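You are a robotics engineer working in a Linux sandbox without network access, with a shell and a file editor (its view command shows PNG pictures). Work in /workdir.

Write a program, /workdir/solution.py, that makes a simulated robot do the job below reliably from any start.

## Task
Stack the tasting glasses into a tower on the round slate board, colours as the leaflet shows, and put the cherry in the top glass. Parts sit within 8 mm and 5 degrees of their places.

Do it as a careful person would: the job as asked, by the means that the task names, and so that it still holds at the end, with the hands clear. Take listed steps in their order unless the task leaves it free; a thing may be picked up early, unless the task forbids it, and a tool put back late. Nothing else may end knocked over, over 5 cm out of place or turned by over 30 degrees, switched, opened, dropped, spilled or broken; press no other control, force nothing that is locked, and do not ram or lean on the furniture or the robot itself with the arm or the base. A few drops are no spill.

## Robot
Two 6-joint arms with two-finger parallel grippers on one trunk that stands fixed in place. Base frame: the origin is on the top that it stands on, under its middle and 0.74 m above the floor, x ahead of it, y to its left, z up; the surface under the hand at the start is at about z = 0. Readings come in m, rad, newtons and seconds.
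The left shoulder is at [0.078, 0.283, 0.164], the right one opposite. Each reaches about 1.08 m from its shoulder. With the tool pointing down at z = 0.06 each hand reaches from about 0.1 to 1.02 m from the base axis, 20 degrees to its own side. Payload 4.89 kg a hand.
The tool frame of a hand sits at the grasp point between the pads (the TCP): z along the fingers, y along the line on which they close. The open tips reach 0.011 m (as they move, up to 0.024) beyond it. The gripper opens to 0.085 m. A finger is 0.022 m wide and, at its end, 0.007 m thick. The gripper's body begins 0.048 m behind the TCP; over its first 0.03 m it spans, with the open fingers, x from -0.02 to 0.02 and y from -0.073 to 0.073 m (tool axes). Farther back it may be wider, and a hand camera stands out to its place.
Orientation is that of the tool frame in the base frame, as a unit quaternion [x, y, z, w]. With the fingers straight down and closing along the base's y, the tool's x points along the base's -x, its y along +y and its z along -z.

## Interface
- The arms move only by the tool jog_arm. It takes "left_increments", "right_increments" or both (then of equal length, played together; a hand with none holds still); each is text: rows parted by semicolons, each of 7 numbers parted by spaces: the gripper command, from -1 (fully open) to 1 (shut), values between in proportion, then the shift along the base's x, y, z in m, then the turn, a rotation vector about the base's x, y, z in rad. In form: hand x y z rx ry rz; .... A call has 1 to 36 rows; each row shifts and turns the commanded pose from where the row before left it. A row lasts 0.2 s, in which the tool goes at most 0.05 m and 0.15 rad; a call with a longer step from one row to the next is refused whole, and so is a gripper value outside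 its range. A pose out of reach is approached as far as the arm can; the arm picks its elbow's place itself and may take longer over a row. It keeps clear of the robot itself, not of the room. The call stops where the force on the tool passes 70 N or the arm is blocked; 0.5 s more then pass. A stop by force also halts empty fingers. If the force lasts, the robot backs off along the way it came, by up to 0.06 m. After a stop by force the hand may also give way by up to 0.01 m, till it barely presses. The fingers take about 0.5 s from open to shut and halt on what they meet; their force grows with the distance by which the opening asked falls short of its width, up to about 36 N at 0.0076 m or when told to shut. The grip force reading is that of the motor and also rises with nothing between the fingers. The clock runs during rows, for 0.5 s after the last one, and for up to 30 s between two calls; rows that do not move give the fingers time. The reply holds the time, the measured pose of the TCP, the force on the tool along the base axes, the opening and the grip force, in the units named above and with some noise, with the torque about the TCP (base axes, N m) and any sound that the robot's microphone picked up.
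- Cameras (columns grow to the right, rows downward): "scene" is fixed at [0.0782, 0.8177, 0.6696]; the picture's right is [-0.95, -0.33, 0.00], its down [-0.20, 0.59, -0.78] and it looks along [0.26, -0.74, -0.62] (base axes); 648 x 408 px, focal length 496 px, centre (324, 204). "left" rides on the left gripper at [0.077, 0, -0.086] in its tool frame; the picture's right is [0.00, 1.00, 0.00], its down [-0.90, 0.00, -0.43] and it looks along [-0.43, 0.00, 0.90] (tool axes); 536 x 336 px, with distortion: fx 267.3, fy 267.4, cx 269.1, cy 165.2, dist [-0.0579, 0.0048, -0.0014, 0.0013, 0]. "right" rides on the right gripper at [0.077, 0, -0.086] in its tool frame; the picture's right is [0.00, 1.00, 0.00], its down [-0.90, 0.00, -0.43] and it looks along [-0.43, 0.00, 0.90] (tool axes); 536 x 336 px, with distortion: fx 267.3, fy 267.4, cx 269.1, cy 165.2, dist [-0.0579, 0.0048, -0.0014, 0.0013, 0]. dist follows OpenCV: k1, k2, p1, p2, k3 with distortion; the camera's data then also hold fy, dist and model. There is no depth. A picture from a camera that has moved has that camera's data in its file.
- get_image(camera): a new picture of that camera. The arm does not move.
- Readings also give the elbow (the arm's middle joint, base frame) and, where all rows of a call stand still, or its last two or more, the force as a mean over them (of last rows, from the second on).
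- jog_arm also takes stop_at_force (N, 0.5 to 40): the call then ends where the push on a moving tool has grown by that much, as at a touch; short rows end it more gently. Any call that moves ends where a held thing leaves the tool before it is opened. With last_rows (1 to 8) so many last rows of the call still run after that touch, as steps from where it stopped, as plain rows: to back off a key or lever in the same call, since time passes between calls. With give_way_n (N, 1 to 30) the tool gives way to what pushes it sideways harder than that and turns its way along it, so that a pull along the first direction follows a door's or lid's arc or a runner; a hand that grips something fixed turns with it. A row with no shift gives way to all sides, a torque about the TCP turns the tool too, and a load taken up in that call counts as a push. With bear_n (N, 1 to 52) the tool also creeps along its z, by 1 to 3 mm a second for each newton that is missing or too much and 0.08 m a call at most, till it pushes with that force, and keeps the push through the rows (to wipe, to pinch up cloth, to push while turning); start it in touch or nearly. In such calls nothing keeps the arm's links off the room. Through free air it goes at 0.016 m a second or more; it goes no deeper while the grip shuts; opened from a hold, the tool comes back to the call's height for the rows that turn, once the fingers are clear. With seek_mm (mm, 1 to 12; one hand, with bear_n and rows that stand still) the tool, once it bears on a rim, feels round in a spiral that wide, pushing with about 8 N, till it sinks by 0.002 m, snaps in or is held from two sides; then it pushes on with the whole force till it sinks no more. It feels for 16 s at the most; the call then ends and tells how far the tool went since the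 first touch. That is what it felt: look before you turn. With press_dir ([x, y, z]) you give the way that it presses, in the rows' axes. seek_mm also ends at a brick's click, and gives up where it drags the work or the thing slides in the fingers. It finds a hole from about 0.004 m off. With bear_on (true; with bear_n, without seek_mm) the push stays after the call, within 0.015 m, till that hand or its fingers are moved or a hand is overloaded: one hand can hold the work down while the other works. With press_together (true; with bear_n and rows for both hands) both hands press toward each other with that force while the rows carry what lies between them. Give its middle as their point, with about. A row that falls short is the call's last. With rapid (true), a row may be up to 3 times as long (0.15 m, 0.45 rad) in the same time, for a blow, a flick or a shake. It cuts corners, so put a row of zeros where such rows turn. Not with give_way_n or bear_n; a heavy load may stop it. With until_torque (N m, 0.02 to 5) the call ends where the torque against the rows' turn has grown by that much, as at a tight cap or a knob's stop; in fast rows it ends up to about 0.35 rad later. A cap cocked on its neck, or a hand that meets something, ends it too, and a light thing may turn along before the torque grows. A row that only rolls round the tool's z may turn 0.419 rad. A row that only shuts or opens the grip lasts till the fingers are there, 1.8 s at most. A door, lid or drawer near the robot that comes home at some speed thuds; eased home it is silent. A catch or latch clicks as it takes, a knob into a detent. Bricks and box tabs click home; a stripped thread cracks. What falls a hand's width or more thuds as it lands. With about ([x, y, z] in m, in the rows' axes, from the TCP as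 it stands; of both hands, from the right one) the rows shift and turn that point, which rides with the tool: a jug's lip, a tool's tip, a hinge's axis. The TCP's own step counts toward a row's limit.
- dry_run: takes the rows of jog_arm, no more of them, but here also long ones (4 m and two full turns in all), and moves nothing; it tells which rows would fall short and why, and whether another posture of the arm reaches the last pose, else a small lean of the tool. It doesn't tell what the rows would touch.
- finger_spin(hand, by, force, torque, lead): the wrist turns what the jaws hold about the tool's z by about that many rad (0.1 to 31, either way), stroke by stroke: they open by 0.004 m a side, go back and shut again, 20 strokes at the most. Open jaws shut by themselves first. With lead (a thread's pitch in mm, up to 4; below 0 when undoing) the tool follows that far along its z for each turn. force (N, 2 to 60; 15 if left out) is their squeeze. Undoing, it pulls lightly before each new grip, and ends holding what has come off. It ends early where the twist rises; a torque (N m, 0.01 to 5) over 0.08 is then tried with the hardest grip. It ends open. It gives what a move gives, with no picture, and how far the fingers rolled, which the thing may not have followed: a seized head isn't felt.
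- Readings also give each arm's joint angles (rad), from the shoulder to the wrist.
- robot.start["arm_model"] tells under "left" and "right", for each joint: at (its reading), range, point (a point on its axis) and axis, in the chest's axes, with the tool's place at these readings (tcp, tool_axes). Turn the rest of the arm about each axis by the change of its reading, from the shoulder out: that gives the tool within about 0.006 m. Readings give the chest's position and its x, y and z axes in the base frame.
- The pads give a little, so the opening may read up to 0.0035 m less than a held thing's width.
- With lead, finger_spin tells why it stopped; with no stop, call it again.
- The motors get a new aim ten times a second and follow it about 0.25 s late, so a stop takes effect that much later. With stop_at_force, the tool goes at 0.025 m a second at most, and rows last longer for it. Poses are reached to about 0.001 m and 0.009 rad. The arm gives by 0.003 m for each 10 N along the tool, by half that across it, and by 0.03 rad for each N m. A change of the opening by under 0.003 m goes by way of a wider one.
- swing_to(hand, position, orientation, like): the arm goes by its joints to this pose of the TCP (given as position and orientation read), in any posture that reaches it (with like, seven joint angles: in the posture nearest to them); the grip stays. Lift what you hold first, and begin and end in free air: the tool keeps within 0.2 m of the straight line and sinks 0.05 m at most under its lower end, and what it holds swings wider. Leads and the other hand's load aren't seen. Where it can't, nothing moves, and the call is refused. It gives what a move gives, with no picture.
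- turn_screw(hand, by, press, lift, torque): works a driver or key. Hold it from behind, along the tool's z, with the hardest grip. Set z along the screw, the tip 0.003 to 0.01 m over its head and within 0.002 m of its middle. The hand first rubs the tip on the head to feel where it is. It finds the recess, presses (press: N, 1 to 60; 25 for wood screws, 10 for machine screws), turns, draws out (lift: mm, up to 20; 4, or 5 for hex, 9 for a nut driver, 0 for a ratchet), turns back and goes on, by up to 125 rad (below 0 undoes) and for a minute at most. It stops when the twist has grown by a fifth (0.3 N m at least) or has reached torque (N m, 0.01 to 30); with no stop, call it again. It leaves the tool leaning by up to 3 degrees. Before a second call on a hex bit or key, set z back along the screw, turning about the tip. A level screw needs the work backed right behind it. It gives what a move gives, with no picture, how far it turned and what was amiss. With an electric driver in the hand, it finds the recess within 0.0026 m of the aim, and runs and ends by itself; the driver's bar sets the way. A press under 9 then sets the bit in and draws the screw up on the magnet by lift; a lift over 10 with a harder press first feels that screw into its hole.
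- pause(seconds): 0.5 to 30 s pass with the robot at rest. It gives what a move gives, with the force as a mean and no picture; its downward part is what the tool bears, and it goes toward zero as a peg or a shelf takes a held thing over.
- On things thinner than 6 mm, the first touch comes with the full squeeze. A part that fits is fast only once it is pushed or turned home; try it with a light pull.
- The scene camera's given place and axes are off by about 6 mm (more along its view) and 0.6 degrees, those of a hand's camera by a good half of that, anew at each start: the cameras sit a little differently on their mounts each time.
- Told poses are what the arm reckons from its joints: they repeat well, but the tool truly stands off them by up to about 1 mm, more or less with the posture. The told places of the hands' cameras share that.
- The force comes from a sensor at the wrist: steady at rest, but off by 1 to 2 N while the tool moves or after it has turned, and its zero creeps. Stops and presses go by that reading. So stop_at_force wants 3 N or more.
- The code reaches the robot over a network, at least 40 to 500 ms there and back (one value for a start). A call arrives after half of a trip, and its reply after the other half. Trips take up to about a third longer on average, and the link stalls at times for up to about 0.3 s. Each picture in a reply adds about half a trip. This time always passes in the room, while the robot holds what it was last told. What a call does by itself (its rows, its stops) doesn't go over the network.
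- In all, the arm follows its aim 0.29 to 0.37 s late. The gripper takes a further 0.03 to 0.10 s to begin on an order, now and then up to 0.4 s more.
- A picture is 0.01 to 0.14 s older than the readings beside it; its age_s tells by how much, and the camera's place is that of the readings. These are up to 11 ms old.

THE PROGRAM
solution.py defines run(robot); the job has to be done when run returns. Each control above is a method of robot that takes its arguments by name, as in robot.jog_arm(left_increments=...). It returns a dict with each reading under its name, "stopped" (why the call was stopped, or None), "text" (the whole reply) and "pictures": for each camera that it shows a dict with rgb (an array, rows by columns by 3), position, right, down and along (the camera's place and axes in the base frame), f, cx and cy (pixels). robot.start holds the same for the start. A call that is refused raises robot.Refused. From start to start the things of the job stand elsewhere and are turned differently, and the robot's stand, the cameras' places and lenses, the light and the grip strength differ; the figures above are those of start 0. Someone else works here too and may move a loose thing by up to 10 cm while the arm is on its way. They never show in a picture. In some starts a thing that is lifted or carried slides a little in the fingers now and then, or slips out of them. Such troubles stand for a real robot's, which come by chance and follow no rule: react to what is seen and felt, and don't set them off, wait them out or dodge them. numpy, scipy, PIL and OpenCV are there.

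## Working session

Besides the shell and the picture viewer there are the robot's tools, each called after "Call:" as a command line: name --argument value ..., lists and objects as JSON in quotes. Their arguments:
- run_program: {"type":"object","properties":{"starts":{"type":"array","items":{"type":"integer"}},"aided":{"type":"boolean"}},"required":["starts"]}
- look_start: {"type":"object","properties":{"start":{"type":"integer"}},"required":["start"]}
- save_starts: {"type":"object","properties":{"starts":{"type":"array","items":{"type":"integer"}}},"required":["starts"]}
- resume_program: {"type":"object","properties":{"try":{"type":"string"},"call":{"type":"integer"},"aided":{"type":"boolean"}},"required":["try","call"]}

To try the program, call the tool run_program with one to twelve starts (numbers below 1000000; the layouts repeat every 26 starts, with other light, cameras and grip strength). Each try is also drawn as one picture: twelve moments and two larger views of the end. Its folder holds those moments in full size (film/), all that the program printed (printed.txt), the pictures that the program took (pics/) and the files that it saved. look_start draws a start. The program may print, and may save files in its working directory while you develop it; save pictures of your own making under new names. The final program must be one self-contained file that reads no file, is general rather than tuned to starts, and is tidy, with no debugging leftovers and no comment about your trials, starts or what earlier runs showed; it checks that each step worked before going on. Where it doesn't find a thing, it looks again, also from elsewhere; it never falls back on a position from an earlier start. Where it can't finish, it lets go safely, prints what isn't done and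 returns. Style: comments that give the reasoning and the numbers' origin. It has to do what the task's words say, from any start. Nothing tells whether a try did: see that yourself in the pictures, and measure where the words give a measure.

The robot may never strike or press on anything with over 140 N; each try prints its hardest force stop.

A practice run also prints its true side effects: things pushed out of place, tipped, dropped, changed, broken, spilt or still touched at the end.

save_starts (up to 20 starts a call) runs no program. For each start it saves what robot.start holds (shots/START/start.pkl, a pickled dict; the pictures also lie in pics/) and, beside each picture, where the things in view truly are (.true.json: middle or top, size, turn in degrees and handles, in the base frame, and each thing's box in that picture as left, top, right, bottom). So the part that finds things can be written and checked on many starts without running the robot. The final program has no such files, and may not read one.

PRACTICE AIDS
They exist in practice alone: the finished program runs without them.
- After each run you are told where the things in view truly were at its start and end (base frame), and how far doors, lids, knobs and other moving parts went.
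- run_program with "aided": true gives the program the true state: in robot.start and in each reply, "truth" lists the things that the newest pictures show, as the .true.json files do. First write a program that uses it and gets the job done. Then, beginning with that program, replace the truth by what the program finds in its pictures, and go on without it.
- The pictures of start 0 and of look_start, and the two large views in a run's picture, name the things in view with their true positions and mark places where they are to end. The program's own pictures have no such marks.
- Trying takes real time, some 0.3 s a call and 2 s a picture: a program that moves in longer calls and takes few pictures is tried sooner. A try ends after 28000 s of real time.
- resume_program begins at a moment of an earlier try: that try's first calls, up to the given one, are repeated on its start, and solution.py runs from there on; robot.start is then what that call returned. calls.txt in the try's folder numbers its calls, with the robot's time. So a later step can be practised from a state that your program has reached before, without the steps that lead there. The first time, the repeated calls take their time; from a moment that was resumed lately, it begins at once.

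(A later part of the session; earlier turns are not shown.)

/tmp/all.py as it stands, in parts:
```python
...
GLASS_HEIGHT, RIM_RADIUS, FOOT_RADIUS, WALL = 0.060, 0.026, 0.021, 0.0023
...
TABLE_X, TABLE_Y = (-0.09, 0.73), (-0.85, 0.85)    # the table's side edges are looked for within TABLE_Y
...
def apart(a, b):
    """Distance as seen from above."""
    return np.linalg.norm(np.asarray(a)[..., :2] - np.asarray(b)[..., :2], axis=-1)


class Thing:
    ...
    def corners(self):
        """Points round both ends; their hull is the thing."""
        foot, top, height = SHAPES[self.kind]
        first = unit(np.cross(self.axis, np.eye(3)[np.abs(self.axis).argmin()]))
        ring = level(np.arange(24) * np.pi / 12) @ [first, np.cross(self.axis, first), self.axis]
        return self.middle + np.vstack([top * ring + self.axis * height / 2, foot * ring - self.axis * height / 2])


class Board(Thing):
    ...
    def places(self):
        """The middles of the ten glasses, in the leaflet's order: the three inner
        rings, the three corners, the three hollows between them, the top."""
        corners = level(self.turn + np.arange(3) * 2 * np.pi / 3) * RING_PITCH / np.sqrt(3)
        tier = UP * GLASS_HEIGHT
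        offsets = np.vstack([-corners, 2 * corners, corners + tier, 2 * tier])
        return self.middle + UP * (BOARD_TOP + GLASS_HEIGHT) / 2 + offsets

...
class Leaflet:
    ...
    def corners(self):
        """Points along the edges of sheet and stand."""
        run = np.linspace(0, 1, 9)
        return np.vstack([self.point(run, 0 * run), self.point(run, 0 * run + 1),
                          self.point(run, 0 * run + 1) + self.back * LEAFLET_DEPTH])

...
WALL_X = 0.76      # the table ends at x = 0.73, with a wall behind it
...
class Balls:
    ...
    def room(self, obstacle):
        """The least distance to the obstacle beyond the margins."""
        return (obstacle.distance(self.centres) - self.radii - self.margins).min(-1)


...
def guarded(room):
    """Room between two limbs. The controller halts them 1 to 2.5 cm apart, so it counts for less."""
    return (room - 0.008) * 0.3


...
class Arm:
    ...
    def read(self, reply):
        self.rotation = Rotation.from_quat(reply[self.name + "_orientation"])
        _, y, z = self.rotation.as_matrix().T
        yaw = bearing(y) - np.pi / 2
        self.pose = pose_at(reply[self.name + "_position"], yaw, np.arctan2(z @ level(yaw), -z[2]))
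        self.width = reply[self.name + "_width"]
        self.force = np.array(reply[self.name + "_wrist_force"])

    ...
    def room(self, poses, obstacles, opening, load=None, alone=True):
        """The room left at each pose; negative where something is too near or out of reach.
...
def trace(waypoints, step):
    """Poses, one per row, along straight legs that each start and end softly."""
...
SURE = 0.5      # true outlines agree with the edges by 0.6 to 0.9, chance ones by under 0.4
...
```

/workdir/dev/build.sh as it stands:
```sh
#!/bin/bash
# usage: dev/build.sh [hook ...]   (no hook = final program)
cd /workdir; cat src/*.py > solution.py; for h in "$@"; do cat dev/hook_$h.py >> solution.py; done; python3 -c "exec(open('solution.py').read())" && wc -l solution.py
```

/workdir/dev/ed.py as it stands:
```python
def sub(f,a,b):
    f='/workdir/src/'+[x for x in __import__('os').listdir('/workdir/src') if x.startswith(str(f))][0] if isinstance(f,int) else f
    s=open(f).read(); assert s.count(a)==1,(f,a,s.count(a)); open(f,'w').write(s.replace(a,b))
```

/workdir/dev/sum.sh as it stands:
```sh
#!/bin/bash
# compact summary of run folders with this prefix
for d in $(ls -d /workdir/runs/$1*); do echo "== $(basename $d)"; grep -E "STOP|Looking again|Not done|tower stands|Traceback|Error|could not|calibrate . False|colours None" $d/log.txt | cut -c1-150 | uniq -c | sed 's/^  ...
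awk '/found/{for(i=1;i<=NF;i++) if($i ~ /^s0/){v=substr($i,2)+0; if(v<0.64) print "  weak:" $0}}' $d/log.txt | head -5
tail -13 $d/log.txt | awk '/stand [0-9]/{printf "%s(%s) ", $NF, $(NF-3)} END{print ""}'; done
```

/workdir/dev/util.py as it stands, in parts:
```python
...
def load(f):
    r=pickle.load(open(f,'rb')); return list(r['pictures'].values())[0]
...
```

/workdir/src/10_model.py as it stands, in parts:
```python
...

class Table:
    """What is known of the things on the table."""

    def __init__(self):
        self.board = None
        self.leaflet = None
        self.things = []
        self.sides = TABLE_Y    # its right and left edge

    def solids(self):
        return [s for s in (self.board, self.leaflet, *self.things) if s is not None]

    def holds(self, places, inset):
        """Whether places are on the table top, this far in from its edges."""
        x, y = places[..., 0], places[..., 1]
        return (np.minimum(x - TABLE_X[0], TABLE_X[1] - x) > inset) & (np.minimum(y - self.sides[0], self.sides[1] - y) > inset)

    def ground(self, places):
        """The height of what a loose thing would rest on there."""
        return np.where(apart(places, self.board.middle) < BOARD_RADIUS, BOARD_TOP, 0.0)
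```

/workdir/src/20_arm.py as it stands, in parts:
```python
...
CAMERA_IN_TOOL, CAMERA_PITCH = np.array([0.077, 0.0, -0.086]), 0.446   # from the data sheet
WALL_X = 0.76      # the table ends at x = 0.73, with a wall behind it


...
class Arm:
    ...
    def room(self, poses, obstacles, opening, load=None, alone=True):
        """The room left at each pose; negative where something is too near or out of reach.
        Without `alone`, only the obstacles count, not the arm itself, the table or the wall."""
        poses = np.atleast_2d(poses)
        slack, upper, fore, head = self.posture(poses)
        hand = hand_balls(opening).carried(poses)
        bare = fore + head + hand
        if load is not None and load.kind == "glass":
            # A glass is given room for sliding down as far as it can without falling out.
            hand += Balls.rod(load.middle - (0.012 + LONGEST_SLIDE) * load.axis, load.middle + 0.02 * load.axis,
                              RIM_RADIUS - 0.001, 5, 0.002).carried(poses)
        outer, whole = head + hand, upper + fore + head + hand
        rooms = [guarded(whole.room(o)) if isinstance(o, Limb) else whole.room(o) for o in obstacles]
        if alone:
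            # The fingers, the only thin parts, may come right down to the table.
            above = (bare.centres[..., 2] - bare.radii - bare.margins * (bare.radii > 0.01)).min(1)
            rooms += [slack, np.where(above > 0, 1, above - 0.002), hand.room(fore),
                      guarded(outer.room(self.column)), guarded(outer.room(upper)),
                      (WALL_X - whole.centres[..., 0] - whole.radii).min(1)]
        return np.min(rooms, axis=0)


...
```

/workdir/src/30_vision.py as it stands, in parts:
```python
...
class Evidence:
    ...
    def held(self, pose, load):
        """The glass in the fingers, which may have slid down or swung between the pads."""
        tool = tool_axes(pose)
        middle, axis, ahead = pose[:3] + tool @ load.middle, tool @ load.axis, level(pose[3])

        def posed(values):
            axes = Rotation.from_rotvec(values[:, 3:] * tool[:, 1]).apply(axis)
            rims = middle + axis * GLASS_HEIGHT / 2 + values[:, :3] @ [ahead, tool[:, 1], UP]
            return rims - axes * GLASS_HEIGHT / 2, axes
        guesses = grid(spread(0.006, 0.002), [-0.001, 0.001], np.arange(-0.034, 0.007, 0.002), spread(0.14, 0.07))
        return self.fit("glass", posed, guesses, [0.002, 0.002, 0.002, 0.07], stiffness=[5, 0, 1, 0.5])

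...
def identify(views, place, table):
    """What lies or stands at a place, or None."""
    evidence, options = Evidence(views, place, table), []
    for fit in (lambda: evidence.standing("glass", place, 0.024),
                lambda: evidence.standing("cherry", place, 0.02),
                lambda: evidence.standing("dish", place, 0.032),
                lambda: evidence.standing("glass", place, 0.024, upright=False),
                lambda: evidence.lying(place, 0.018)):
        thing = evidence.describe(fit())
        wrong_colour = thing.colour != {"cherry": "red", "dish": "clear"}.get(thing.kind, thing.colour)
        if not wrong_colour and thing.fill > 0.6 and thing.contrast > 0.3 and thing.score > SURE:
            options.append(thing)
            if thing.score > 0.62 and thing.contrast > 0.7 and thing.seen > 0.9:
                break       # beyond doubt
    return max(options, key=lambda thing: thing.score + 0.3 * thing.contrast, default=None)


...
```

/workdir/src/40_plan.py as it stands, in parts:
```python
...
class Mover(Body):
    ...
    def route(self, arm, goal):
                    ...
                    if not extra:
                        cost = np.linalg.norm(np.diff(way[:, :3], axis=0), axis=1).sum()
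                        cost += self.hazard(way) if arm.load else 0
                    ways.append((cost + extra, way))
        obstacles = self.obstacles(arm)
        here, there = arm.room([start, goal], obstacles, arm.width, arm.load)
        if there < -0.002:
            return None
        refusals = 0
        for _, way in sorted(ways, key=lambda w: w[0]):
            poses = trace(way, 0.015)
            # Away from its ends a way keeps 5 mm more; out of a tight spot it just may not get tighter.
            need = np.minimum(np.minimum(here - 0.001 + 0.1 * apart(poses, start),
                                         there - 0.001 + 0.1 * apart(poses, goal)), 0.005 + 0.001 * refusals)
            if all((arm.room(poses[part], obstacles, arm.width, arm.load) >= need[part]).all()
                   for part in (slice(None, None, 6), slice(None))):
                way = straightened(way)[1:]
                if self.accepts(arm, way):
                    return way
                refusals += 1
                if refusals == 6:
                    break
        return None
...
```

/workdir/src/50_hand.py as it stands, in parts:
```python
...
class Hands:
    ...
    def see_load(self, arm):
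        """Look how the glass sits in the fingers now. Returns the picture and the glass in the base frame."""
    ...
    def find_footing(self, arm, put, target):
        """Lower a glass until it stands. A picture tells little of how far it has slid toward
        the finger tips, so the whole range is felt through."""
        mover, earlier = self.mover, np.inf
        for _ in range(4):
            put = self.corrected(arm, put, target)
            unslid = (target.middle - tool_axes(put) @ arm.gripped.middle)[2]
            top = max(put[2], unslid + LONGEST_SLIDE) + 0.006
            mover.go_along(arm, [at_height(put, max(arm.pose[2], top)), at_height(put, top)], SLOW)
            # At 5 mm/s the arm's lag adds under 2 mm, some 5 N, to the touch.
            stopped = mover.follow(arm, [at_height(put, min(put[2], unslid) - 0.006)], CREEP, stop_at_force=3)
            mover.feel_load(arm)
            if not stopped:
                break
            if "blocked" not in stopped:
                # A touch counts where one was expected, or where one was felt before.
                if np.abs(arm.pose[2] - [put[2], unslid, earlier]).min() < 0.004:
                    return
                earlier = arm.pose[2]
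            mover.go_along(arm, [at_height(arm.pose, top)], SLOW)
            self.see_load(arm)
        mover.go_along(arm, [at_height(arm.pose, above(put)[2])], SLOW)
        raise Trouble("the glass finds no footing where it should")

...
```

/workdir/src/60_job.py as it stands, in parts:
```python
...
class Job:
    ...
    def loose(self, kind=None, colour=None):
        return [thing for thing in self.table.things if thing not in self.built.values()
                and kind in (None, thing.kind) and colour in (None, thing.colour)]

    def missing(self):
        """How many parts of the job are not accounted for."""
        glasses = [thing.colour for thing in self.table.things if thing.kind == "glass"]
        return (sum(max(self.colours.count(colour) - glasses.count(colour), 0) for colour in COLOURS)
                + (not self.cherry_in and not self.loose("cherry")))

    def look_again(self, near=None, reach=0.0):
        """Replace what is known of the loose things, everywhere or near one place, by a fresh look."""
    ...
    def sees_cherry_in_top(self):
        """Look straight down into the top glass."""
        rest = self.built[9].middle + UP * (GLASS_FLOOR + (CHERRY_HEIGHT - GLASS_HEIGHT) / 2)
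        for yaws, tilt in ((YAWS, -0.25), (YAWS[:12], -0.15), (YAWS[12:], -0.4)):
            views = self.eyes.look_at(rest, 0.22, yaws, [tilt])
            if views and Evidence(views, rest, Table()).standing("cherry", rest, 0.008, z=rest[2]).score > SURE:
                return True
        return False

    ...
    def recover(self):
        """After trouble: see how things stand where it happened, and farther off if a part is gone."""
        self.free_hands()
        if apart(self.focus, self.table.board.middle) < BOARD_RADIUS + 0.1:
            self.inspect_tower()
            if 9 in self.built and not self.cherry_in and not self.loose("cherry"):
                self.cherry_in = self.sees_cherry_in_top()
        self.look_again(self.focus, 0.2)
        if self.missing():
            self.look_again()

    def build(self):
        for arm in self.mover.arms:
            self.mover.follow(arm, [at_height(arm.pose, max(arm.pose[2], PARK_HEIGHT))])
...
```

View /workdir/my/a.jpg

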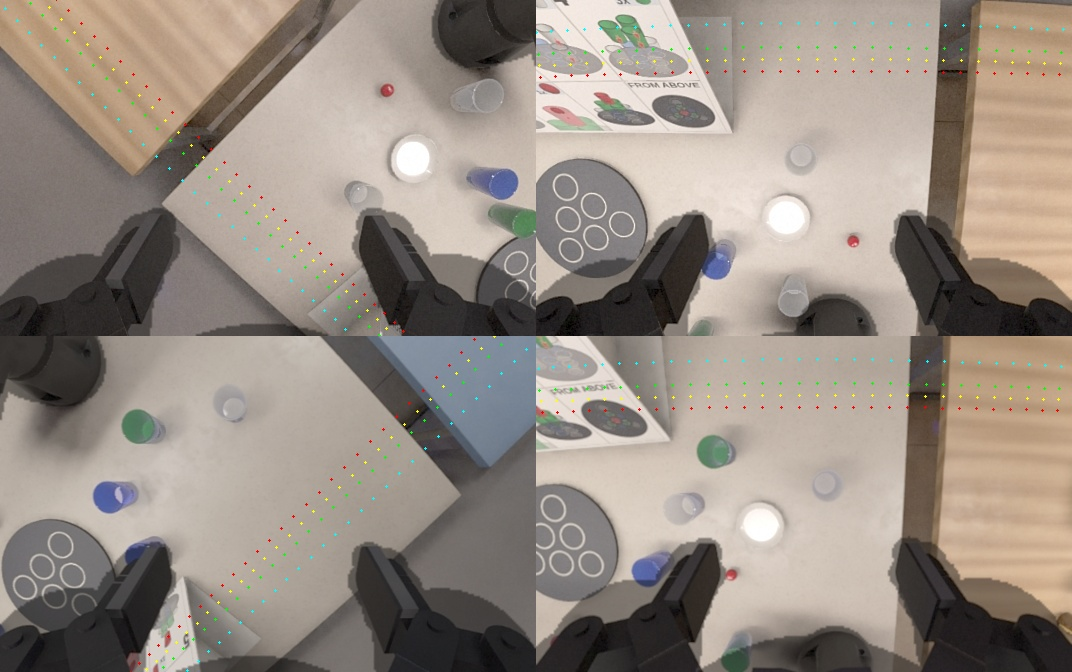

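```bash
cd /workdir && cat > dev/t1.py <<'E'
import json,glob,numpy as np
o=[]
for s in range(26):
    T=[t for f in glob.glob(f'shots/{s}/pics/*.true.json') for t in json.load(open(f))['things']]
    d=[t for t in T if 'dish' in t['name']][0]; l=[t for t in T if 'leaf' in t['name']]
    if l: l=l[0]; o.append(round(d['centre'][0]+.38-(l['centre'][0]+.0965+.21*abs(np.cos(np.radians(l['yaw'])))),3))
print(*sorted(o))
E
python3 dev/t1.py; python3 - <<'E'
exec(open('dev/ed.py').read())
sub(20,'WALL_X = 0.76      # the table ends at x = 0.73, with a wall behind it\n','')
sub(20,'''                      guarded(outer.room(self.column)), guarded(outer.room(upper)),
                      (WALL_X - whole.centres[..., 0] - whole.radii).min(1)]''','''                      guarded(outer.room(self.column)), guarded(outer.room(upper))]''')
sub(20,"not the arm itself, the table or the wall.","not the arm itself or the table.")
sub(10,'''class Table:
''','''class Wall:
    """The wall behind the table."""

    def __init__(self, x):
        self.x = x

    def distance(self, points):
        return self.x - points[..., 0]


class Table:
''')
sub(10,'''    def solids(self):
        return [s for s in (self.board, self.leaflet, *self.things) if s is not None]
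''','''    def wall(self):
        """The wall, as near as it can be: a little behind the leaflet's stand or, until
        that is found, just beyond where the hands start."""
        return Wall(0.68 if self.leaflet is None else self.leaflet.corners()[:, 0].max() + 0.035)

    def solids(self):
        return [s for s in (self.wall(), self.board, self.leaflet, *self.things) if s is not None]
''')
sub(10,'''        x, y = places[..., 0], places[..., 1]
        return (np.minimum(x - TABLE_X[0], TABLE_X[1] - x) > inset) & (np.minimum(y - self.sides[0], self.sides[1] - y) > inset)
''','''        x, y = places[..., 0], places[..., 1]
        return np.min([x - TABLE_X[0], self.wall().x - x, y - self.sides[0], self.sides[1] - y], axis=0) > inset
''')
sub(30,'''        if not wrong_colour and thing.fill > 0.6 and thing.contrast > 0.3 and thing.score > SURE:
            options.append(thing)
            if thing.score > 0.62 and thing.contrast > 0.7 and thing.seen > 0.9:
                break       # beyond doubt
    return max(options, key=lambda thing: thing.score + 0.3 * thing.contrast, default=None)
''','''        thing.merit = thing.score + 0.3 * thing.contrast    # true things come to 0.85 and more
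        if not wrong_colour and thing.fill > 0.6 and thing.contrast > 0.3 and thing.merit > 0.72:
            options.append(thing)
            if thing.merit > 0.92 and thing.seen > 0.9:
                break       # beyond doubt
    return max(options, key=lambda thing: thing.merit, default=None)
''')
sub(40,'''        refusals = 0
        for _, way in sorted(ways, key=lambda w: w[0]):
            poses = trace(way, 0.015)
            # Away from its ends a way keeps 5 mm more; out of a tight spot it just may not get tighter.
            need = np.minimum(np.minimum(here - 0.001 + 0.1 * apart(poses, start),
                                         there - 0.001 + 0.1 * apart(poses, goal)), 0.005 + 0.001 * refusals)
''','''        refusals = 0
        for spare, (_, way) in itertools.product((0.005, 0.0), sorted(ways, key=lambda w: w[0])):
            poses = trace(way, 0.015)
            # Away from its ends a way keeps 5 mm more if it can; out of a tight spot it may not get tighter.
            need = np.minimum(np.minimum(here - 0.001 + 0.1 * apart(poses, start),
                                         there - 0.001 + 0.1 * apart(poses, goal)), spare + 0.001 * refusals)
''')
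sub(30,"np.arange(-0.034, 0.007, 0.002)","np.arange(-0.034, 0.013, 0.002)")
sub(50,'''            if not stopped:
                break
''','''            if not stopped:
                # In a slick grip a glass that stands slides up between the pads unfelt; a picture tells.
                if target.middle[2] < GLASS_HEIGHT or self.see_load(arm)[1].middle[2] > target.middle[2] - 0.004:
                    return
                break
''')
sub(50,"min(put[2], unslid) - 0.006)","min(put[2], unslid) - 0.008)")
sub(60,'''z=rest[2]).score > SURE:''','''z=rest[2]).score > 0.57:''')
sub(60,'''        """Look straight down into the top glass."""''','''        """Look straight down into the top glass. The rings of an empty one match a cherry by up to 0.5."""''')
sub(60,'''            if 9 in self.built and not self.cherry_in and not self.loose("cherry"):
                self.cherry_in = self.sees_cherry_in_top()
        self.look_again(self.focus, 0.2)
        if self.missing():
            self.look_again()
''','''        self.look_again(self.focus, 0.2)
        if self.missing():
            self.look_again()
        if 9 in self.built and not self.cherry_in and not self.loose("cherry"):
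            self.cherry_in = self.sees_cherry_in_top()
''')
E
dev/build.sh log
```

```text
0.016 0.017 0.019 0.021 0.023 0.024 0.024 0.024 0.025 0.025 0.027 0.03 0.031 0.031 0.032 0.038 0.039 0.039 0.039 0.04 0.041 0.042 0.043 0.044 0.045 0.053
1831 solution.py
```

Call:
run_program --starts '[2,10,12,13,14,16,17,18,19,20,22,23]'

```text
start 2: the program ran to its end; ended at 585 s after 348 calls; force stops 0; side effects: none; picture: runs/018_start2/film.png
truly, at the start (base frame, m): round slate board middle [0.275, 0.027, 0.005], turned -82.0 degrees; blue tasting glass middle [0.148, 0.238, 0.03], turned -71.0 degrees; blue tasting glass middle [0.351, 0.297, 0.03], turned -17.0 degrees; clear tasting glass middle [0.326, -0.191, 0.03], turned -88.0 degrees; clear tasting glass middle [0.268, 0.237, 0.03], turned 7.0 degrees; clear tasting glass middle [0.226, -0.314, 0.03], turned 38.0 degrees; green tasting glass middle [0.437, -0.162, 0.03], turned 41.0 degrees; green tasting glass middle [0.461, 0.379, 0.03], turned 69.0 degrees; green tasting glass middle [0.436, -0.25, 0.03], turned -21.0 degrees; red tasting glass middle [0.225, 0.395, 0.03], turned -171.0 degrees; cocktail cherry middle [0.179, -0.156, 0.01], turned -121.0 degrees; leaflet middle [0.594, -0.077, 0.133], turned -90.0 degrees; cherry dish middle [0.35, -0.38, 0.006], turned -90.0 degrees
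truly, at the end (base frame, m): round slate board middle [0.275, 0.027, 0.005], turned -82.0 degrees; blue tasting glass middle [0.239, 0.022, 0.039], turned -86.0 degrees; blue tasting glass middle [0.296, -0.001, 0.039], turned -144.0 degrees; blue tasting glass middle [0.287, 0.06, 0.039], turned -18.0 degrees; clear tasting glass middle [0.346, 0.037, 0.039], turned -88.0 degrees; clear tasting glass middle [0.23, 0.083, 0.039], turned 7.0 degrees; clear tasting glass middle [0.248, -0.04, 0.039], turned 23.0 degrees; green tasting glass middle [0.31, 0.033, 0.099], turned 41.0 degrees; green tasting glass middle [0.251, 0.056, 0.099], turned 69.0 degrees; green tasting glass middle [0.261, -0.006, 0.099], turned -22.0 degrees; red tasting glass middle [0.28, 0.024, 0.159], turned -172.0 degrees; cocktail cherry middle [0.274, 0.022, 0.148], turned -123.0 degrees; cherry dish middle [0.35, -0.38, 0.006], turned -90.0 degrees

start 10: the program ran to its end; ended at 625 s after 331 calls; force stops 0; side effects: none; picture: runs/018_start10/film.png
truly, at the start (base frame, m): round slate board middle [0.29, 0.085, 0.005], turned -91.0 degrees; blue tasting glass middle [0.439, 0.359, 0.03], turned 115.0 degrees; blue tasting glass middle [0.443, -0.295, 0.03], turned 63.0 degrees; clear tasting glass middle [0.22, -0.401, 0.03], turned -92.0 degrees; clear tasting glass middle [0.45, 0.278, 0.03], turned -96.0 degrees; clear tasting glass middle [0.178, -0.1, 0.03], turned 89.0 degrees; green tasting glass middle [0.378, -0.448, 0.03], turned 134.0 degrees; green tasting glass middle [0.226, 0.391, 0.03], turned 60.0 degrees; green tasting glass middle [0.345, -0.084, 0.03], turned 111.0 degrees; red tasting glass middle [0.35, 0.272, 0.03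], turned 133.0 degrees; leaflet middle [0.565, -0.014, 0.133], turned -97.0 degrees; cherry dish middle [0.35, -0.33, 0.006], turned -90.0 degrees
truly, at the end (base frame, m): round slate board middle [0.29, 0.085, 0.005], turned -91.0 degrees; blue tasting glass middle [0.309, 0.116, 0.039], turned 100.0 degrees; blue tasting glass middle [0.308, 0.054, 0.039], turned 64.0 degrees; blue tasting glass middle [0.254, 0.086, 0.039], turned 124.0 degrees; clear tasting glass middle [0.362, 0.085, 0.039], turned -92.0 degrees; clear tasting glass middle [0.255, 0.148, 0.039], turned -96.0 degrees; clear tasting glass middle [0.252, 0.024, 0.039], turned 90.0 degrees; green tasting glass middle [0.27, 0.054, 0.099], turned 134.0 degrees; green tasting glass middle [0.273, 0.115, 0.099], turned 30.0 degrees; red tasting glass middle [0.29, 0.086, 0.159], turned 133.0 degrees; cocktail cherry middle [0.291, 0.091, 0.148], turned -77.0 degrees

start 12: the program ran to its end; ended at 634 s after 326 calls; force stops 0; side effects: none; picture: runs/018_start12/film.png
truly, at the start (base frame, m): round slate board middle [0.248, 0.103, 0.005], turned -1.0 degrees; blue tasting glass middle [0.418, 0.292, 0.03], turned -130.0 degrees; blue tasting glass middle [0.208, -0.111, 0.03], turned 22.0 degrees; blue tasting glass middle [0.435, 0.463, 0.03], turned 22.0 degrees; clear tasting glass middle [0.525, -0.101, 0.03], turned 25.0 degrees; clear tasting glass middle [0.218, 0.332, 0.03], turned 66.0 degrees; clear tasting glass middle [0.375, -0.124, 0.03], turned 126.0 degrees; green tasting glass middle [0.154, -0.264, 0.03], turned -145.0 degrees; green tasting glass middle [0.418, 0.19, 0.03], turned -107.0 degrees; green tasting glass middle [0.354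, -0.391, 0.03], turned 104.0 degrees; red tasting glass middle [0.36, 0.621, 0.03], turned 60.0 degrees; cocktail cherry middle [0.528, -0.228, 0.01], turned -26.0 degrees; leaflet middle [0.589, 0.183, 0.133], turned -96.0 degrees; cherry dish middle [0.35, -0.28, 0.006], turned -90.0 degrees
truly, at the end (base frame, m): round slate board middle [0.248, 0.103, 0.005], turned -1.0 degrees; blue tasting glass middle [0.279, 0.12, 0.039], turned -130.0 degrees; blue tasting glass middle [0.217, 0.122, 0.039], turned 22.0 degrees; clear tasting glass middle [0.31, 0.067, 0.039], turned -35.0 degrees; clear tasting glass middle [0.25, 0.174, 0.039], turned 54.0 degrees; clear tasting glass middle [0.186, 0.068, 0.039], turned 126.0 degrees; green tasting glass middle [0.217, 0.086, 0.099], turned -146.0 degrees; green tasting glass middle [0.248, 0.139, 0.099], turned -107.0 degrees; green tasting glass middle [0.274, 0.083, 0.099], turned 104.0 degrees; red tasting glass middle [0.246, 0.102, 0.159], turned 57.0 degrees; leaflet middle [0.589, 0.183, 0.133], turned -96.0 degrees

start 13: the program ran to its end; ended at 598 s after 357 calls; force stops 0; side effects: none; picture: runs/018_start13/film.png
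truly, at the start (base frame, m): round slate board middle [0.229, -0.028, 0.005], turned -7.0 degrees; blue tasting glass middle [0.328, 0.172, 0.03], turned 4.0 degrees; blue tasting glass middle [0.436, -0.079, 0.03], turned -43.0 degrees; blue tasting glass middle [0.251, 0.26, 0.03], turned 109.0 degrees; clear tasting glass middle [0.246, -0.409, 0.03], turned 39.0 degrees; clear tasting glass middle [0.434, 0.298, 0.03], turned -137.0 degrees; clear tasting glass middle [0.44, -0.238, 0.03], turned 122.0 degrees; green tasting glass middle [0.318, -0.208, 0.03], turned -91.0 degrees; green tasting glass middle [0.166, 0.187, 0.03], turned 24.0 degrees; red tasting glass middle [0.334, 0.313, 0.03], turned 2.0 degrees; cocktail cherry middle [0.252, -0.24, 0.01], turned -176.0 degrees; leaflet middle [0.607, -0.011, 0.133], turned -87.0 degrees; cherry dish middle [0.35, -0.43, 0.006], turned -90.0 degrees
truly, at the end (base frame, m): round slate board middle [0.229, -0.028, 0.005], turned -7.0 degrees; blue tasting glass middle [0.262, -0.014, 0.039], turned 4.0 degrees; blue tasting glass middle [0.224, -0.063, 0.039], turned -51.0 degrees; blue tasting glass middle [0.201, -0.006, 0.039], turned 109.0 degrees; clear tasting glass middle [0.162, -0.056, 0.039], turned 9.0 degrees; clear tasting glass middle [0.237, 0.044, 0.039], turned -107.0 degrees; clear tasting glass middle [0.286, -0.071, 0.039], turned 122.0 degrees; green tasting glass middle [0.258, -0.05, 0.099], turned -91.0 degrees; green tasting glass middle [0.233, 0.008, 0.099], turned 23.0 degrees; green tasting glass middle [0.196, -0.04, 0.099], turned -42.0 degrees; red tasting glass middle [0.228, -0.027, 0.159], turned 1.0 degrees; cocktail cherry middle [0.232, -0.027, 0.148], turned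 -170.0 degrees; cherry dish middle [0.35, -0.43, 0.006], turned -90.0 degrees

start 14: the program ran to its end; ended at 857 s after 550 calls; force stops 0; side effects: none; picture: runs/018_start14/film.png
truly, at the start (base frame, m): round slate board middle [0.287, 0.017, 0.005], turned -86.0 degrees; blue tasting glass middle [0.329, 0.391, 0.03], turned -65.0 degrees; blue tasting glass middle [0.094, -0.057, 0.03], turned -20.0 degrees; blue tasting glass middle [0.096, 0.195, 0.03], turned 31.0 degrees; clear tasting glass middle [0.417, -0.288, 0.03], turned 12.0 degrees; clear tasting glass middle [0.319, 0.2, 0.03], turned 54.0 degrees; clear tasting glass middle [0.267, -0.245, 0.03], turned 10.0 degrees; green tasting glass middle [0.15, -0.255, 0.03], turned 42.0 degrees; green tasting glass middle [0.187, 0.19, 0.03], turned 20.0 degrees; green tasting glass middle [0.381, -0.16, 0.03], turned -81.0 degrees; red tasting glass middle [0.454, 0.338, 0.03], turned -6.0 degrees; cocktail cherry middle [0.4, -0.423, 0.01], turned -50.0 degrees; leaflet middle [0.57, 0.014, 0.133], turned -96.0 degrees; cherry dish middle [0.35, -0.38, 0.006], turned -90.0 degrees
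truly, at the end (base frame, m): round slate board middle [0.287, 0.017, 0.005], turned -86.0 degrees; blue tasting glass middle [0.303, 0.049, 0.039], turned -65.0 degrees; blue tasting glass middle [0.308, -0.013, 0.039], turned -20.0 degrees; blue tasting glass middle [0.252, 0.013, 0.039], turned 30.0 degrees; clear tasting glass middle [0.36, 0.02, 0.039], turned 12.0 degrees; clear tasting glass middle [0.247, 0.076, 0.039], turned 54.0 degrees; clear tasting glass middle [0.257, -0.048, 0.039], turned 10.0 degrees; green tasting glass middle [0.271, -0.015, 0.099], turned 42.0 degrees; green tasting glass middle [0.267, 0.046, 0.099], turned 21.0 degrees; green tasting glass middle [0.322, 0.019, 0.099], turned -86.0 degrees; red tasting glass middle [0.287, 0.017, 0.159], turned -6.0 degrees; cocktail cherry middle [0.283, 0.01, 0.149], turned -56.0 degrees; cherry dish middle [0.35, -0.38, 0.006], turned -90.0 degrees

start 16: the program ran to its end; ended at 587 s after 349 calls; force stops 0; side effects: none; picture: runs/018_start16/film.png
truly, at the start (base frame, m): round slate board middle [0.31, 0.11, 0.005], turned -90.0 degrees; blue tasting glass middle [0.231, 0.534, 0.03], turned -57.0 degrees; blue tasting glass middle [0.439, -0.062, 0.03], turned 48.0 degrees; blue tasting glass middle [0.281, 0.29, 0.03], turned 126.0 degrees; clear tasting glass middle [0.341, -0.088, 0.03], turned 3.0 degrees; green tasting glass middle [0.255, -0.081, 0.03], turned -16.0 degrees; green tasting glass middle [0.169, 0.334, 0.03], turned -133.0 degrees; green tasting glass middle [0.451, -0.172, 0.03], turned -19.0 degrees; red tasting glass middle [0.447, 0.281, 0.03], turned -18.0 degrees; leaflet middle [0.602, 0.109, 0.133], turned -88.0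 degrees; cherry dish middle [0.35, -0.28, 0.006], turned -90.0 degrees
truly, at the end (base frame, m): round slate board middle [0.31, 0.11, 0.005], turned -90.0 degrees; blue tasting glass middle [0.328, 0.141, 0.039], turned -58.0 degrees; blue tasting glass middle [0.329, 0.079, 0.039], turned 34.0 degrees; blue tasting glass middle [0.274, 0.11, 0.039], turned 125.0 degrees; clear tasting glass middle [0.275, 0.047, 0.039], turned 7.0 degrees; clear tasting glass middle [0.275, 0.172, 0.039], turned -132.0 degrees; clear tasting glass middle [0.382, 0.11, 0.039], turned 2.0 degrees; green tasting glass middle [0.292, 0.08, 0.099], turned -16.0 degrees; green tasting glass middle [0.293, 0.141, 0.099], turned -148.0 degrees; green tasting glass middle [0.343, 0.11, 0.099], turned -18.0 degrees; red tasting glass middle [0.309, 0.11, 0.159], turned -17.0 degrees; leaflet middle [0.602, 0.109, 0.133], turned -88.0 degrees

start 17: the program ran to its end; ended at 616 s after 327 calls; force stops 0; side effects: none; picture: runs/018_start17/film.png
truly, at the start (base frame, m): round slate board middle [0.299, 0.109, 0.005], turned -98.0 degrees; blue tasting glass middle [0.337, 0.294, 0.03], turned 91.0 degrees; blue tasting glass middle [0.24, 0.316, 0.03], turned 140.0 degrees; clear tasting glass middle [0.418, 0.359, 0.03], turned -11.0 degrees; clear tasting glass middle [0.104, 0.004, 0.03], turned 131.0 degrees; green tasting glass middle [0.142, -0.225, 0.03], turned 120.0 degrees; green tasting glass middle [0.324, 0.395, 0.03], turned 91.0 degrees; green tasting glass middle [0.347, -0.08, 0.03], turned -20.0 degrees; red tasting glass middle [0.417, 0.52, 0.03], turned -165.0 degrees; leaflet middle [0.587, 0.136, 0.133], turned -88.0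 degrees; cherry dish middle [0.35, -0.28, 0.006], turned -90.0 degrees
truly, at the end (base frame, m): round slate board middle [0.299, 0.109, 0.005], turned -98.0 degrees; blue tasting glass middle [0.322, 0.139, 0.039], turned 91.0 degrees; blue tasting glass middle [0.312, 0.077, 0.039], turned 154.0 degrees; blue tasting glass middle [0.265, 0.115, 0.039], turned 110.0 degrees; clear tasting glass middle [0.368, 0.101, 0.039], turned -7.0 degrees; clear tasting glass middle [0.273, 0.176, 0.039], turned -12.0 degrees; clear tasting glass middle [0.254, 0.05, 0.039], turned 11.0 degrees; green tasting glass middle [0.277, 0.08, 0.099], turned 150.0 degrees; green tasting glass middle [0.287, 0.143, 0.099], turned 91.0 degrees; green tasting glass middle [0.333, 0.105, 0.099], turned -20.0 degrees; red tasting glass middle [0.299, 0.109, 0.159], turned -165.0 degrees

start 18: the program ran to its end; ended at 611 s after 328 calls; force stops 0; side effects: none; picture: runs/018_start18/film.png
truly, at the start (base frame, m): round slate board middle [0.346, 0.001, 0.005], turned -90.0 degrees; blue tasting glass middle [0.11, 0.294, 0.03], turned 41.0 degrees; blue tasting glass middle [0.398, -0.235, 0.03], turned 157.0 degrees; blue tasting glass middle [0.225, 0.41, 0.03], turned 35.0 degrees; clear tasting glass middle [0.07, -0.173, 0.03], turned -52.0 degrees; clear tasting glass middle [0.36, 0.185, 0.03], turned -128.0 degrees; clear tasting glass middle [0.2, -0.253, 0.03], turned 166.0 degrees; green tasting glass middle [0.307, -0.169, 0.03], turned 16.0 degrees; green tasting glass middle [0.357, 0.278, 0.03], turned -112.0 degrees; green tasting glass middle [0.135, -0.037, 0.03], turned 51.0 degrees; red tasting glass middle [0.24, 0.207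, 0.03], turned -63.0 degrees; cocktail cherry middle [0.5, -0.243, 0.01], turned 65.0 degrees; leaflet middle [0.602, 0.087, 0.133], turned -90.0 degrees; cherry dish middle [0.35, -0.38, 0.006], turned -90.0 degrees
truly, at the end (base frame, m): round slate board middle [0.346, 0.001, 0.005], turned -90.0 degrees; blue tasting glass middle [0.31, 0.002, 0.039], turned 40.0 degrees; blue tasting glass middle [0.364, -0.03, 0.039], turned 157.0 degrees; clear tasting glass middle [0.311, -0.061, 0.039], turned -52.0 degrees; clear tasting glass middle [0.312, 0.064, 0.039], turned -128.0 degrees; clear tasting glass middle [0.419, 0.0, 0.039], turned 91.0 degrees; green tasting glass middle [0.328, -0.03, 0.099], turned 16.0 degrees; green tasting glass middle [0.383, 0.001, 0.099], turned -112.0 degrees; green tasting glass middle [0.329, 0.031, 0.099], turned 51.0 degrees; red tasting glass middle [0.344, -0.001, 0.159], turned -62.0 degrees; cocktail cherry middle [0.345, -0.001, 0.148], turned 70.0 degrees; cherry dish middle [0.35, -0.38, 0.006], turned -90.0 degrees

start 19: the program ran to its end; ended at 621 s after 326 calls; force stops 0; side effects: none; picture: runs/018_start19/film.png
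truly, at the start (base frame, m): round slate board middle [0.325, -0.082, 0.005], turned -95.0 degrees; blue tasting glass middle [0.352, 0.138, 0.03], turned -18.0 degrees; blue tasting glass middle [0.245, -0.347, 0.03], turned 112.0 degrees; blue tasting glass middle [0.442, 0.31, 0.03], turned 30.0 degrees; clear tasting glass middle [0.138, -0.158, 0.03], turned -154.0 degrees; clear tasting glass middle [0.269, 0.168, 0.03], turned -13.0 degrees; clear tasting glass middle [0.556, -0.411, 0.03], turned 120.0 degrees; green tasting glass middle [0.177, -0.257, 0.03], turned 171.0 degrees; green tasting glass middle [0.181, 0.268, 0.03], turned 125.0 degrees; green tasting glass middle [0.385, -0.276, 0.03], turned -93.0 degrees; red tasting glass middle [0.095, 0.052, 0.03], turned 176.0 degrees; leaflet middle [0.573, -0.028, 0.133], turned -92.0 degrees; cherry dish middle [0.35, -0.43, 0.006], turned -90.0 degrees
truly, at the end (base frame, m): round slate board middle [0.325, -0.082, 0.005], turned -95.0 degrees; blue tasting glass middle [0.29, -0.078, 0.039], turned -18.0 degrees; blue tasting glass middle [0.34, -0.113, 0.039], turned -142.0 degrees; blue tasting glass middle [0.348, -0.053, 0.039], turned 30.0 degrees; clear tasting glass middle [0.284, -0.14, 0.039], turned -154.0 degrees; clear tasting glass middle [0.295, -0.017, 0.039], turned -14.0 degrees; clear tasting glass middle [0.397, -0.089, 0.039], turned 120.0 degrees; green tasting glass middle [0.306, -0.111, 0.099], turned -174.0 degrees; green tasting glass middle [0.311, -0.049, 0.099], turned 95.0 degrees; green tasting glass middle [0.361, -0.085, 0.099], turned -93.0 degrees; red tasting glass middle [0.326, -0.082, 0.159], turned 176.0 degrees; cocktail cherry middle [0.329, -0.077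, 0.148], turned -59.0 degrees; cherry dish middle [0.35, -0.43, 0.006], turned -90.0 degrees

start 20: the program ran to its end; ended at 605 s after 324 calls; force stops 0; side effects: none; picture: runs/018_start20/film.png
truly, at the start (base frame, m): round slate board middle [0.31, 0.06, 0.005], turned -90.0 degrees; blue tasting glass middle [0.451, 0.306, 0.03], turned 113.0 degrees; blue tasting glass middle [0.275, -0.187, 0.03], turned 174.0 degrees; clear tasting glass middle [0.182, -0.119, 0.03], turned 149.0 degrees; clear tasting glass middle [0.317, 0.334, 0.03], turned -114.0 degrees; clear tasting glass middle [0.193, -0.236, 0.03], turned 163.0 degrees; green tasting glass middle [0.371, -0.229, 0.03], turned 140.0 degrees; green tasting glass middle [0.356, -0.148, 0.03], turned -4.0 degrees; red tasting glass middle [0.44, 0.225, 0.03], turned -82.0 degrees; cocktail cherry middle [0.219, -0.302, 0.01], turned 152.0 degrees; leaflet middle [0.603, 0.068, 0.133], turned -90.0 degrees; cherry dish middle [0.35, -0.33, 0.006], turned -90.0 degrees
truly, at the end (base frame, m): round slate board middle [0.31, 0.06, 0.005], turned -90.0 degrees; blue tasting glass middle [0.328, 0.031, 0.039], turned 144.0 degrees; blue tasting glass middle [0.276, 0.061, 0.039], turned 106.0 degrees; clear tasting glass middle [0.273, -0.003, 0.039], turned 149.0 degrees; clear tasting glass middle [0.275, 0.122, 0.039], turned -114.0 degrees; clear tasting glass middle [0.381, 0.061, 0.039], turned 103.0 degrees; green tasting glass middle [0.291, 0.028, 0.099], turned 139.0 degrees; green tasting glass middle [0.294, 0.091, 0.099], turned 22.0 degrees; green tasting glass middle [0.344, 0.061, 0.099], turned -3.0 degrees; red tasting glass middle [0.309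, 0.06, 0.159], turned -82.0 degrees

start 22: the program ran to its end; ended at 637 s after 382 calls; force stops 0; side effects: none; picture: runs/018_start22/film.png
truly, at the start (base frame, m): round slate board middle [0.31, 0.11, 0.005], turned -90.0 degrees; blue tasting glass middle [0.125, 0.014, 0.03], turned 59.0 degrees; blue tasting glass middle [0.271, -0.141, 0.03], turned 28.0 degrees; blue tasting glass middle [0.39, 0.341, 0.03], turned 69.0 degrees; clear tasting glass middle [0.546, -0.166, 0.03], turned -142.0 degrees; clear tasting glass middle [0.206, 0.309, 0.03], turned 55.0 degrees; clear tasting glass middle [0.144, -0.313, 0.03], turned -42.0 degrees; green tasting glass middle [0.238, -0.049, 0.03], turned 81.0 degrees; green tasting glass middle [0.195, 0.41, 0.03], turned 5.0 degrees; green tasting glass middle [0.183, -0.156, 0.03], turned -168.0 degrees; red tasting glass middle [0.464, 0.431, 0.03], turned -178.0 degrees; cocktail cherry middle [0.385, -0.142, 0.01], turned -114.0 degrees; leaflet middle [0.609, 0.198, 0.133], turned -91.0 degrees; cherry dish middle [0.35, -0.28, 0.006], turned -90.0 degrees
truly, at the end (base frame, m): round slate board middle [0.31, 0.11, 0.005], turned -90.0 degrees; blue tasting glass middle [0.275, 0.111, 0.039], turned 59.0 degrees; blue tasting glass middle [0.329, 0.079, 0.039], turned 14.0 degrees; blue tasting glass middle [0.327, 0.142, 0.039], turned 69.0 degrees; clear tasting glass middle [0.381, 0.11, 0.039], turned -138.0 degrees; clear tasting glass middle [0.275, 0.171, 0.039], turned 55.0 degrees; clear tasting glass middle [0.276, 0.049, 0.039], turned -41.0 degrees; green tasting glass middle [0.292, 0.08, 0.099], turned 82.0 degrees; green tasting glass middle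 [0.293, 0.139, 0.099], turned -55.0 degrees; green tasting glass middle [0.346, 0.111, 0.099], turned -168.0 degrees; red tasting glass middle [0.309, 0.11, 0.159], turned -176.0 degrees; cocktail cherry middle [0.311, 0.113, 0.148], turned -102.0 degrees; leaflet middle [0.609, 0.198, 0.133], turned -91.0 degrees

start 23: the program ran to its end; ended at 654 s after 345 calls; force stops 0; side effects: none; picture: runs/018_start23/film.png
truly, at the start (base frame, m): round slate board middle [0.244, 0.024, 0.005], turned -5.0 degrees; blue tasting glass middle [0.266, 0.296, 0.03], turned -96.0 degrees; blue tasting glass middle [0.355, -0.206, 0.03], turned -55.0 degrees; blue tasting glass middle [0.068, 0.163, 0.03], turned 18.0 degrees; clear tasting glass middle [0.254, -0.241, 0.03], turned 164.0 degrees; clear tasting glass middle [0.383, 0.27, 0.03], turned 11.0 degrees; clear tasting glass middle [0.05, -0.166, 0.03], turned -176.0 degrees; green tasting glass middle [0.145, -0.205, 0.03], turned -86.0 degrees; green tasting glass middle [0.306, 0.447, 0.03], turned -61.0 degrees; green tasting glass middle [0.426, -0.086, 0.03], turned -154.0 degrees; red tasting glass middle [0.507, 0.355, 0.03], turned 134.0 degrees; cocktail cherry middle [0.211, -0.156, 0.01], turned 116.0 degrees; leaflet middle [0.588, -0.003, 0.133], turned -90.0 degrees; cherry dish middle [0.35, -0.38, 0.006], turned -90.0 degrees
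truly, at the end (base frame, m): round slate board middle [0.244, 0.024, 0.005], turned -5.0 degrees; blue tasting glass middle [0.241, -0.01, 0.039], turned -52.0 degrees; blue tasting glass middle [0.215, 0.045, 0.039], turned 18.0 degrees; clear tasting glass middle [0.301, -0.016, 0.039], turned 163.0 degrees; clear tasting glass middle [0.251, 0.096, 0.039], turned 10.0 degrees; clear tasting glass middle [0.178, -0.006, 0.039], turned -177.0 degrees; green tasting glass middle [0.212, 0.008, 0.099], turned -87.0 degrees; green tasting glass middle [0.247, 0.059, 0.099], turned -61.0 degrees; green tasting glass middle [0.273, 0.005, 0.099], turned -154.0 degrees; red tasting glass middle [0.245, 0.024, 0.159], turned 134.0 degrees; cocktail cherry middle [0.252, 0.025, 0.149], turned 123.0 degrees; cherry dish middle [0.35, -0.38, 0.006], turned -90.0 degrees
```

```bash
cd /workdir; dev/sum.sh 018
```

```text
== 018_start10
1 The tower stands, with the cherry in the top glass.
1.6(s0.89) 1.9(s0.84) 1.0(s0.81) 0.9(s0.82) 2.0(s0.78) 1.8(s0.80) 2.0(s0.80) 1.1(s0.81) 1.1(s0.82) 3.6(s0.79) 
== 018_start12
1 The tower stands, with the cherry in the top glass.
  weak:  found 77 glass/clear [ 0.5254 -0.1017  0.03  ] ax[0. 0. 1.] s0.57 n2.3
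2.8(s0.89) 5.7(s0.80) 1.3(s0.83) 2.0(s0.86) 1.1(s0.83) 1.1(s0.82) 1.5(s0.78) 2.9(s0.86) 1.3(s0.83) 2.7(s0.83) 
== 018_start13
1 Looking again: the blue glass is not where it was
1 The tower stands, with the cherry in the top glass.
  weak:  found 74 dish/clear [0.7518 0.5319 0.0065] ax[0. 0. 1.] s0.49 n0.3
2.2(s0.86) 1.3(s0.81) 2.2(s0.82) 1.3(s0.83) 0.8(s0.83) 1.6(s0.81) 1.6(s0.77) 2.0(s0.82) 1.7(s0.82) 2.8(s0.82) 
== 018_start14
5 calibrate 8 False
1 The tower stands, with the cherry in the top glass.
0.9(s0.89) 1.1(s0.83) 1.3(s0.82) 1.8(s0.82) 0.9(s0.79) 1.0(s0.85) 0.6(s0.83) 2.1(s0.83) 2.0(s0.74) 2.2(s0.84) 
== 018_start16
1 Looking again: the blue glass is not where it was
1 The tower stands, with the cherry in the top glass.
1.1(s0.87) 1.6(s0.83) 1.8(s0.82) 3.1(s0.77) 0.5(s0.79) 1.2(s0.79) 0.2(s0.84) 3.5(s0.80) 1.3(s0.81) 2.3(s0.74) 
== 018_start17
1 The tower stands, with the cherry in the top glass.
1.3(s0.87) 1.6(s0.82) 1.6(s0.80) 2.4(s0.82) 2.5(s0.81) 2.5(s0.79) 1.5(s0.82) 1.3(s0.82) 4.3(s0.81) 1.8(s0.82) 
== 018_start18
1 The tower stands, with the cherry in the top glass.
3.4(s0.89) 1.0(s0.83) 0.2(s0.83) 1.0(s0.85) 0.6(s0.78) 0.3(s0.80) 1.3(s0.81) 2.6(s0.85) 2.5(s0.81) 2.0(s0.86) 
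== 018_start19
1 The tower stands, with the cherry in the top glass.
  weak:  found 76 glass/clear [ 0.5178 -0.2152  0.03  ] ax[-0. -0. -1.] s0.43 n0.3
0.2(s0.86) 1.6(s0.83) 1.6(s0.84) 1.4(s0.82) 0.9(s0.81) 0.8(s0.74) 0.4(s0.74) 0.8(s0.82) 2.7(s0.79) 0.8(s0.81) 
== 018_start2
1 Looking again: the red glass stands off its place
1 The tower stands, with the cherry in the top glass.
  weak:  found 76 glass/clear [ 0.2258 -0.3137  0.03  ] ax[0. 0. 1.] s0.62 n4.7
5.5(s0.89) 0.9(s0.85) 1.6(s0.84) 1.0(s0.83) 0.6(s0.74) 1.1(s0.81) 0.4(s0.77) 1.0(s0.83) 2.3(s0.74) 1.0(s0.84) 
== 018_start20
1 The tower stands, with the cherry in the top glass.
1.5(s0.89) 2.8(s0.83) 2.0(s0.83) 3.5(s0.79) 2.3(s0.72) 1.1(s0.74) 1.3(s0.77) 1.3(s0.81) 0.9(s0.80) 1.3(s0.86) 
== 018_start22
1 Looking again: the clear glass does not stand where it was put
1 Looking again: the clear glass is not where it was
1 The tower stands, with the cherry in the top glass.
  weak:  found 77 glass/clear [ 0.5468 -0.1642  0.03  ] ax[0. 0. 1.] s0.56 n3.4
1.3(s0.87) 1.6(s0.81) 3.1(s0.84) 1.6(s0.80) 1.5(s0.74) 0.0(s0.74) 0.9(s0.80) 3.5(s0.82) 2.2(s0.86) 0.9(s0.79) 
== 018_start23
1 Looking again: the blue glass is not where it was
1 The tower stands, with the cherry in the top glass.
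  weak:  found 75 glass/clear [ 0.2535 -0.2409  0.03  ] ax[0. 0. 1.] s0.62 n5.6
  weak:  found 75 glass/clear [ 0.5382 -0.1913  0.03  ] ax[-0. -0. -1.] s0.46 n0.2
1.7(s0.86) 1.8(s0.77) 1.3(s0.82) 1.8(s0.81) 1.1(s0.82) 1.0(s0.76) 2.1(s0.78) 1.8(s0.80) 4.1(s0.79) 1.0(s0.77) 
```

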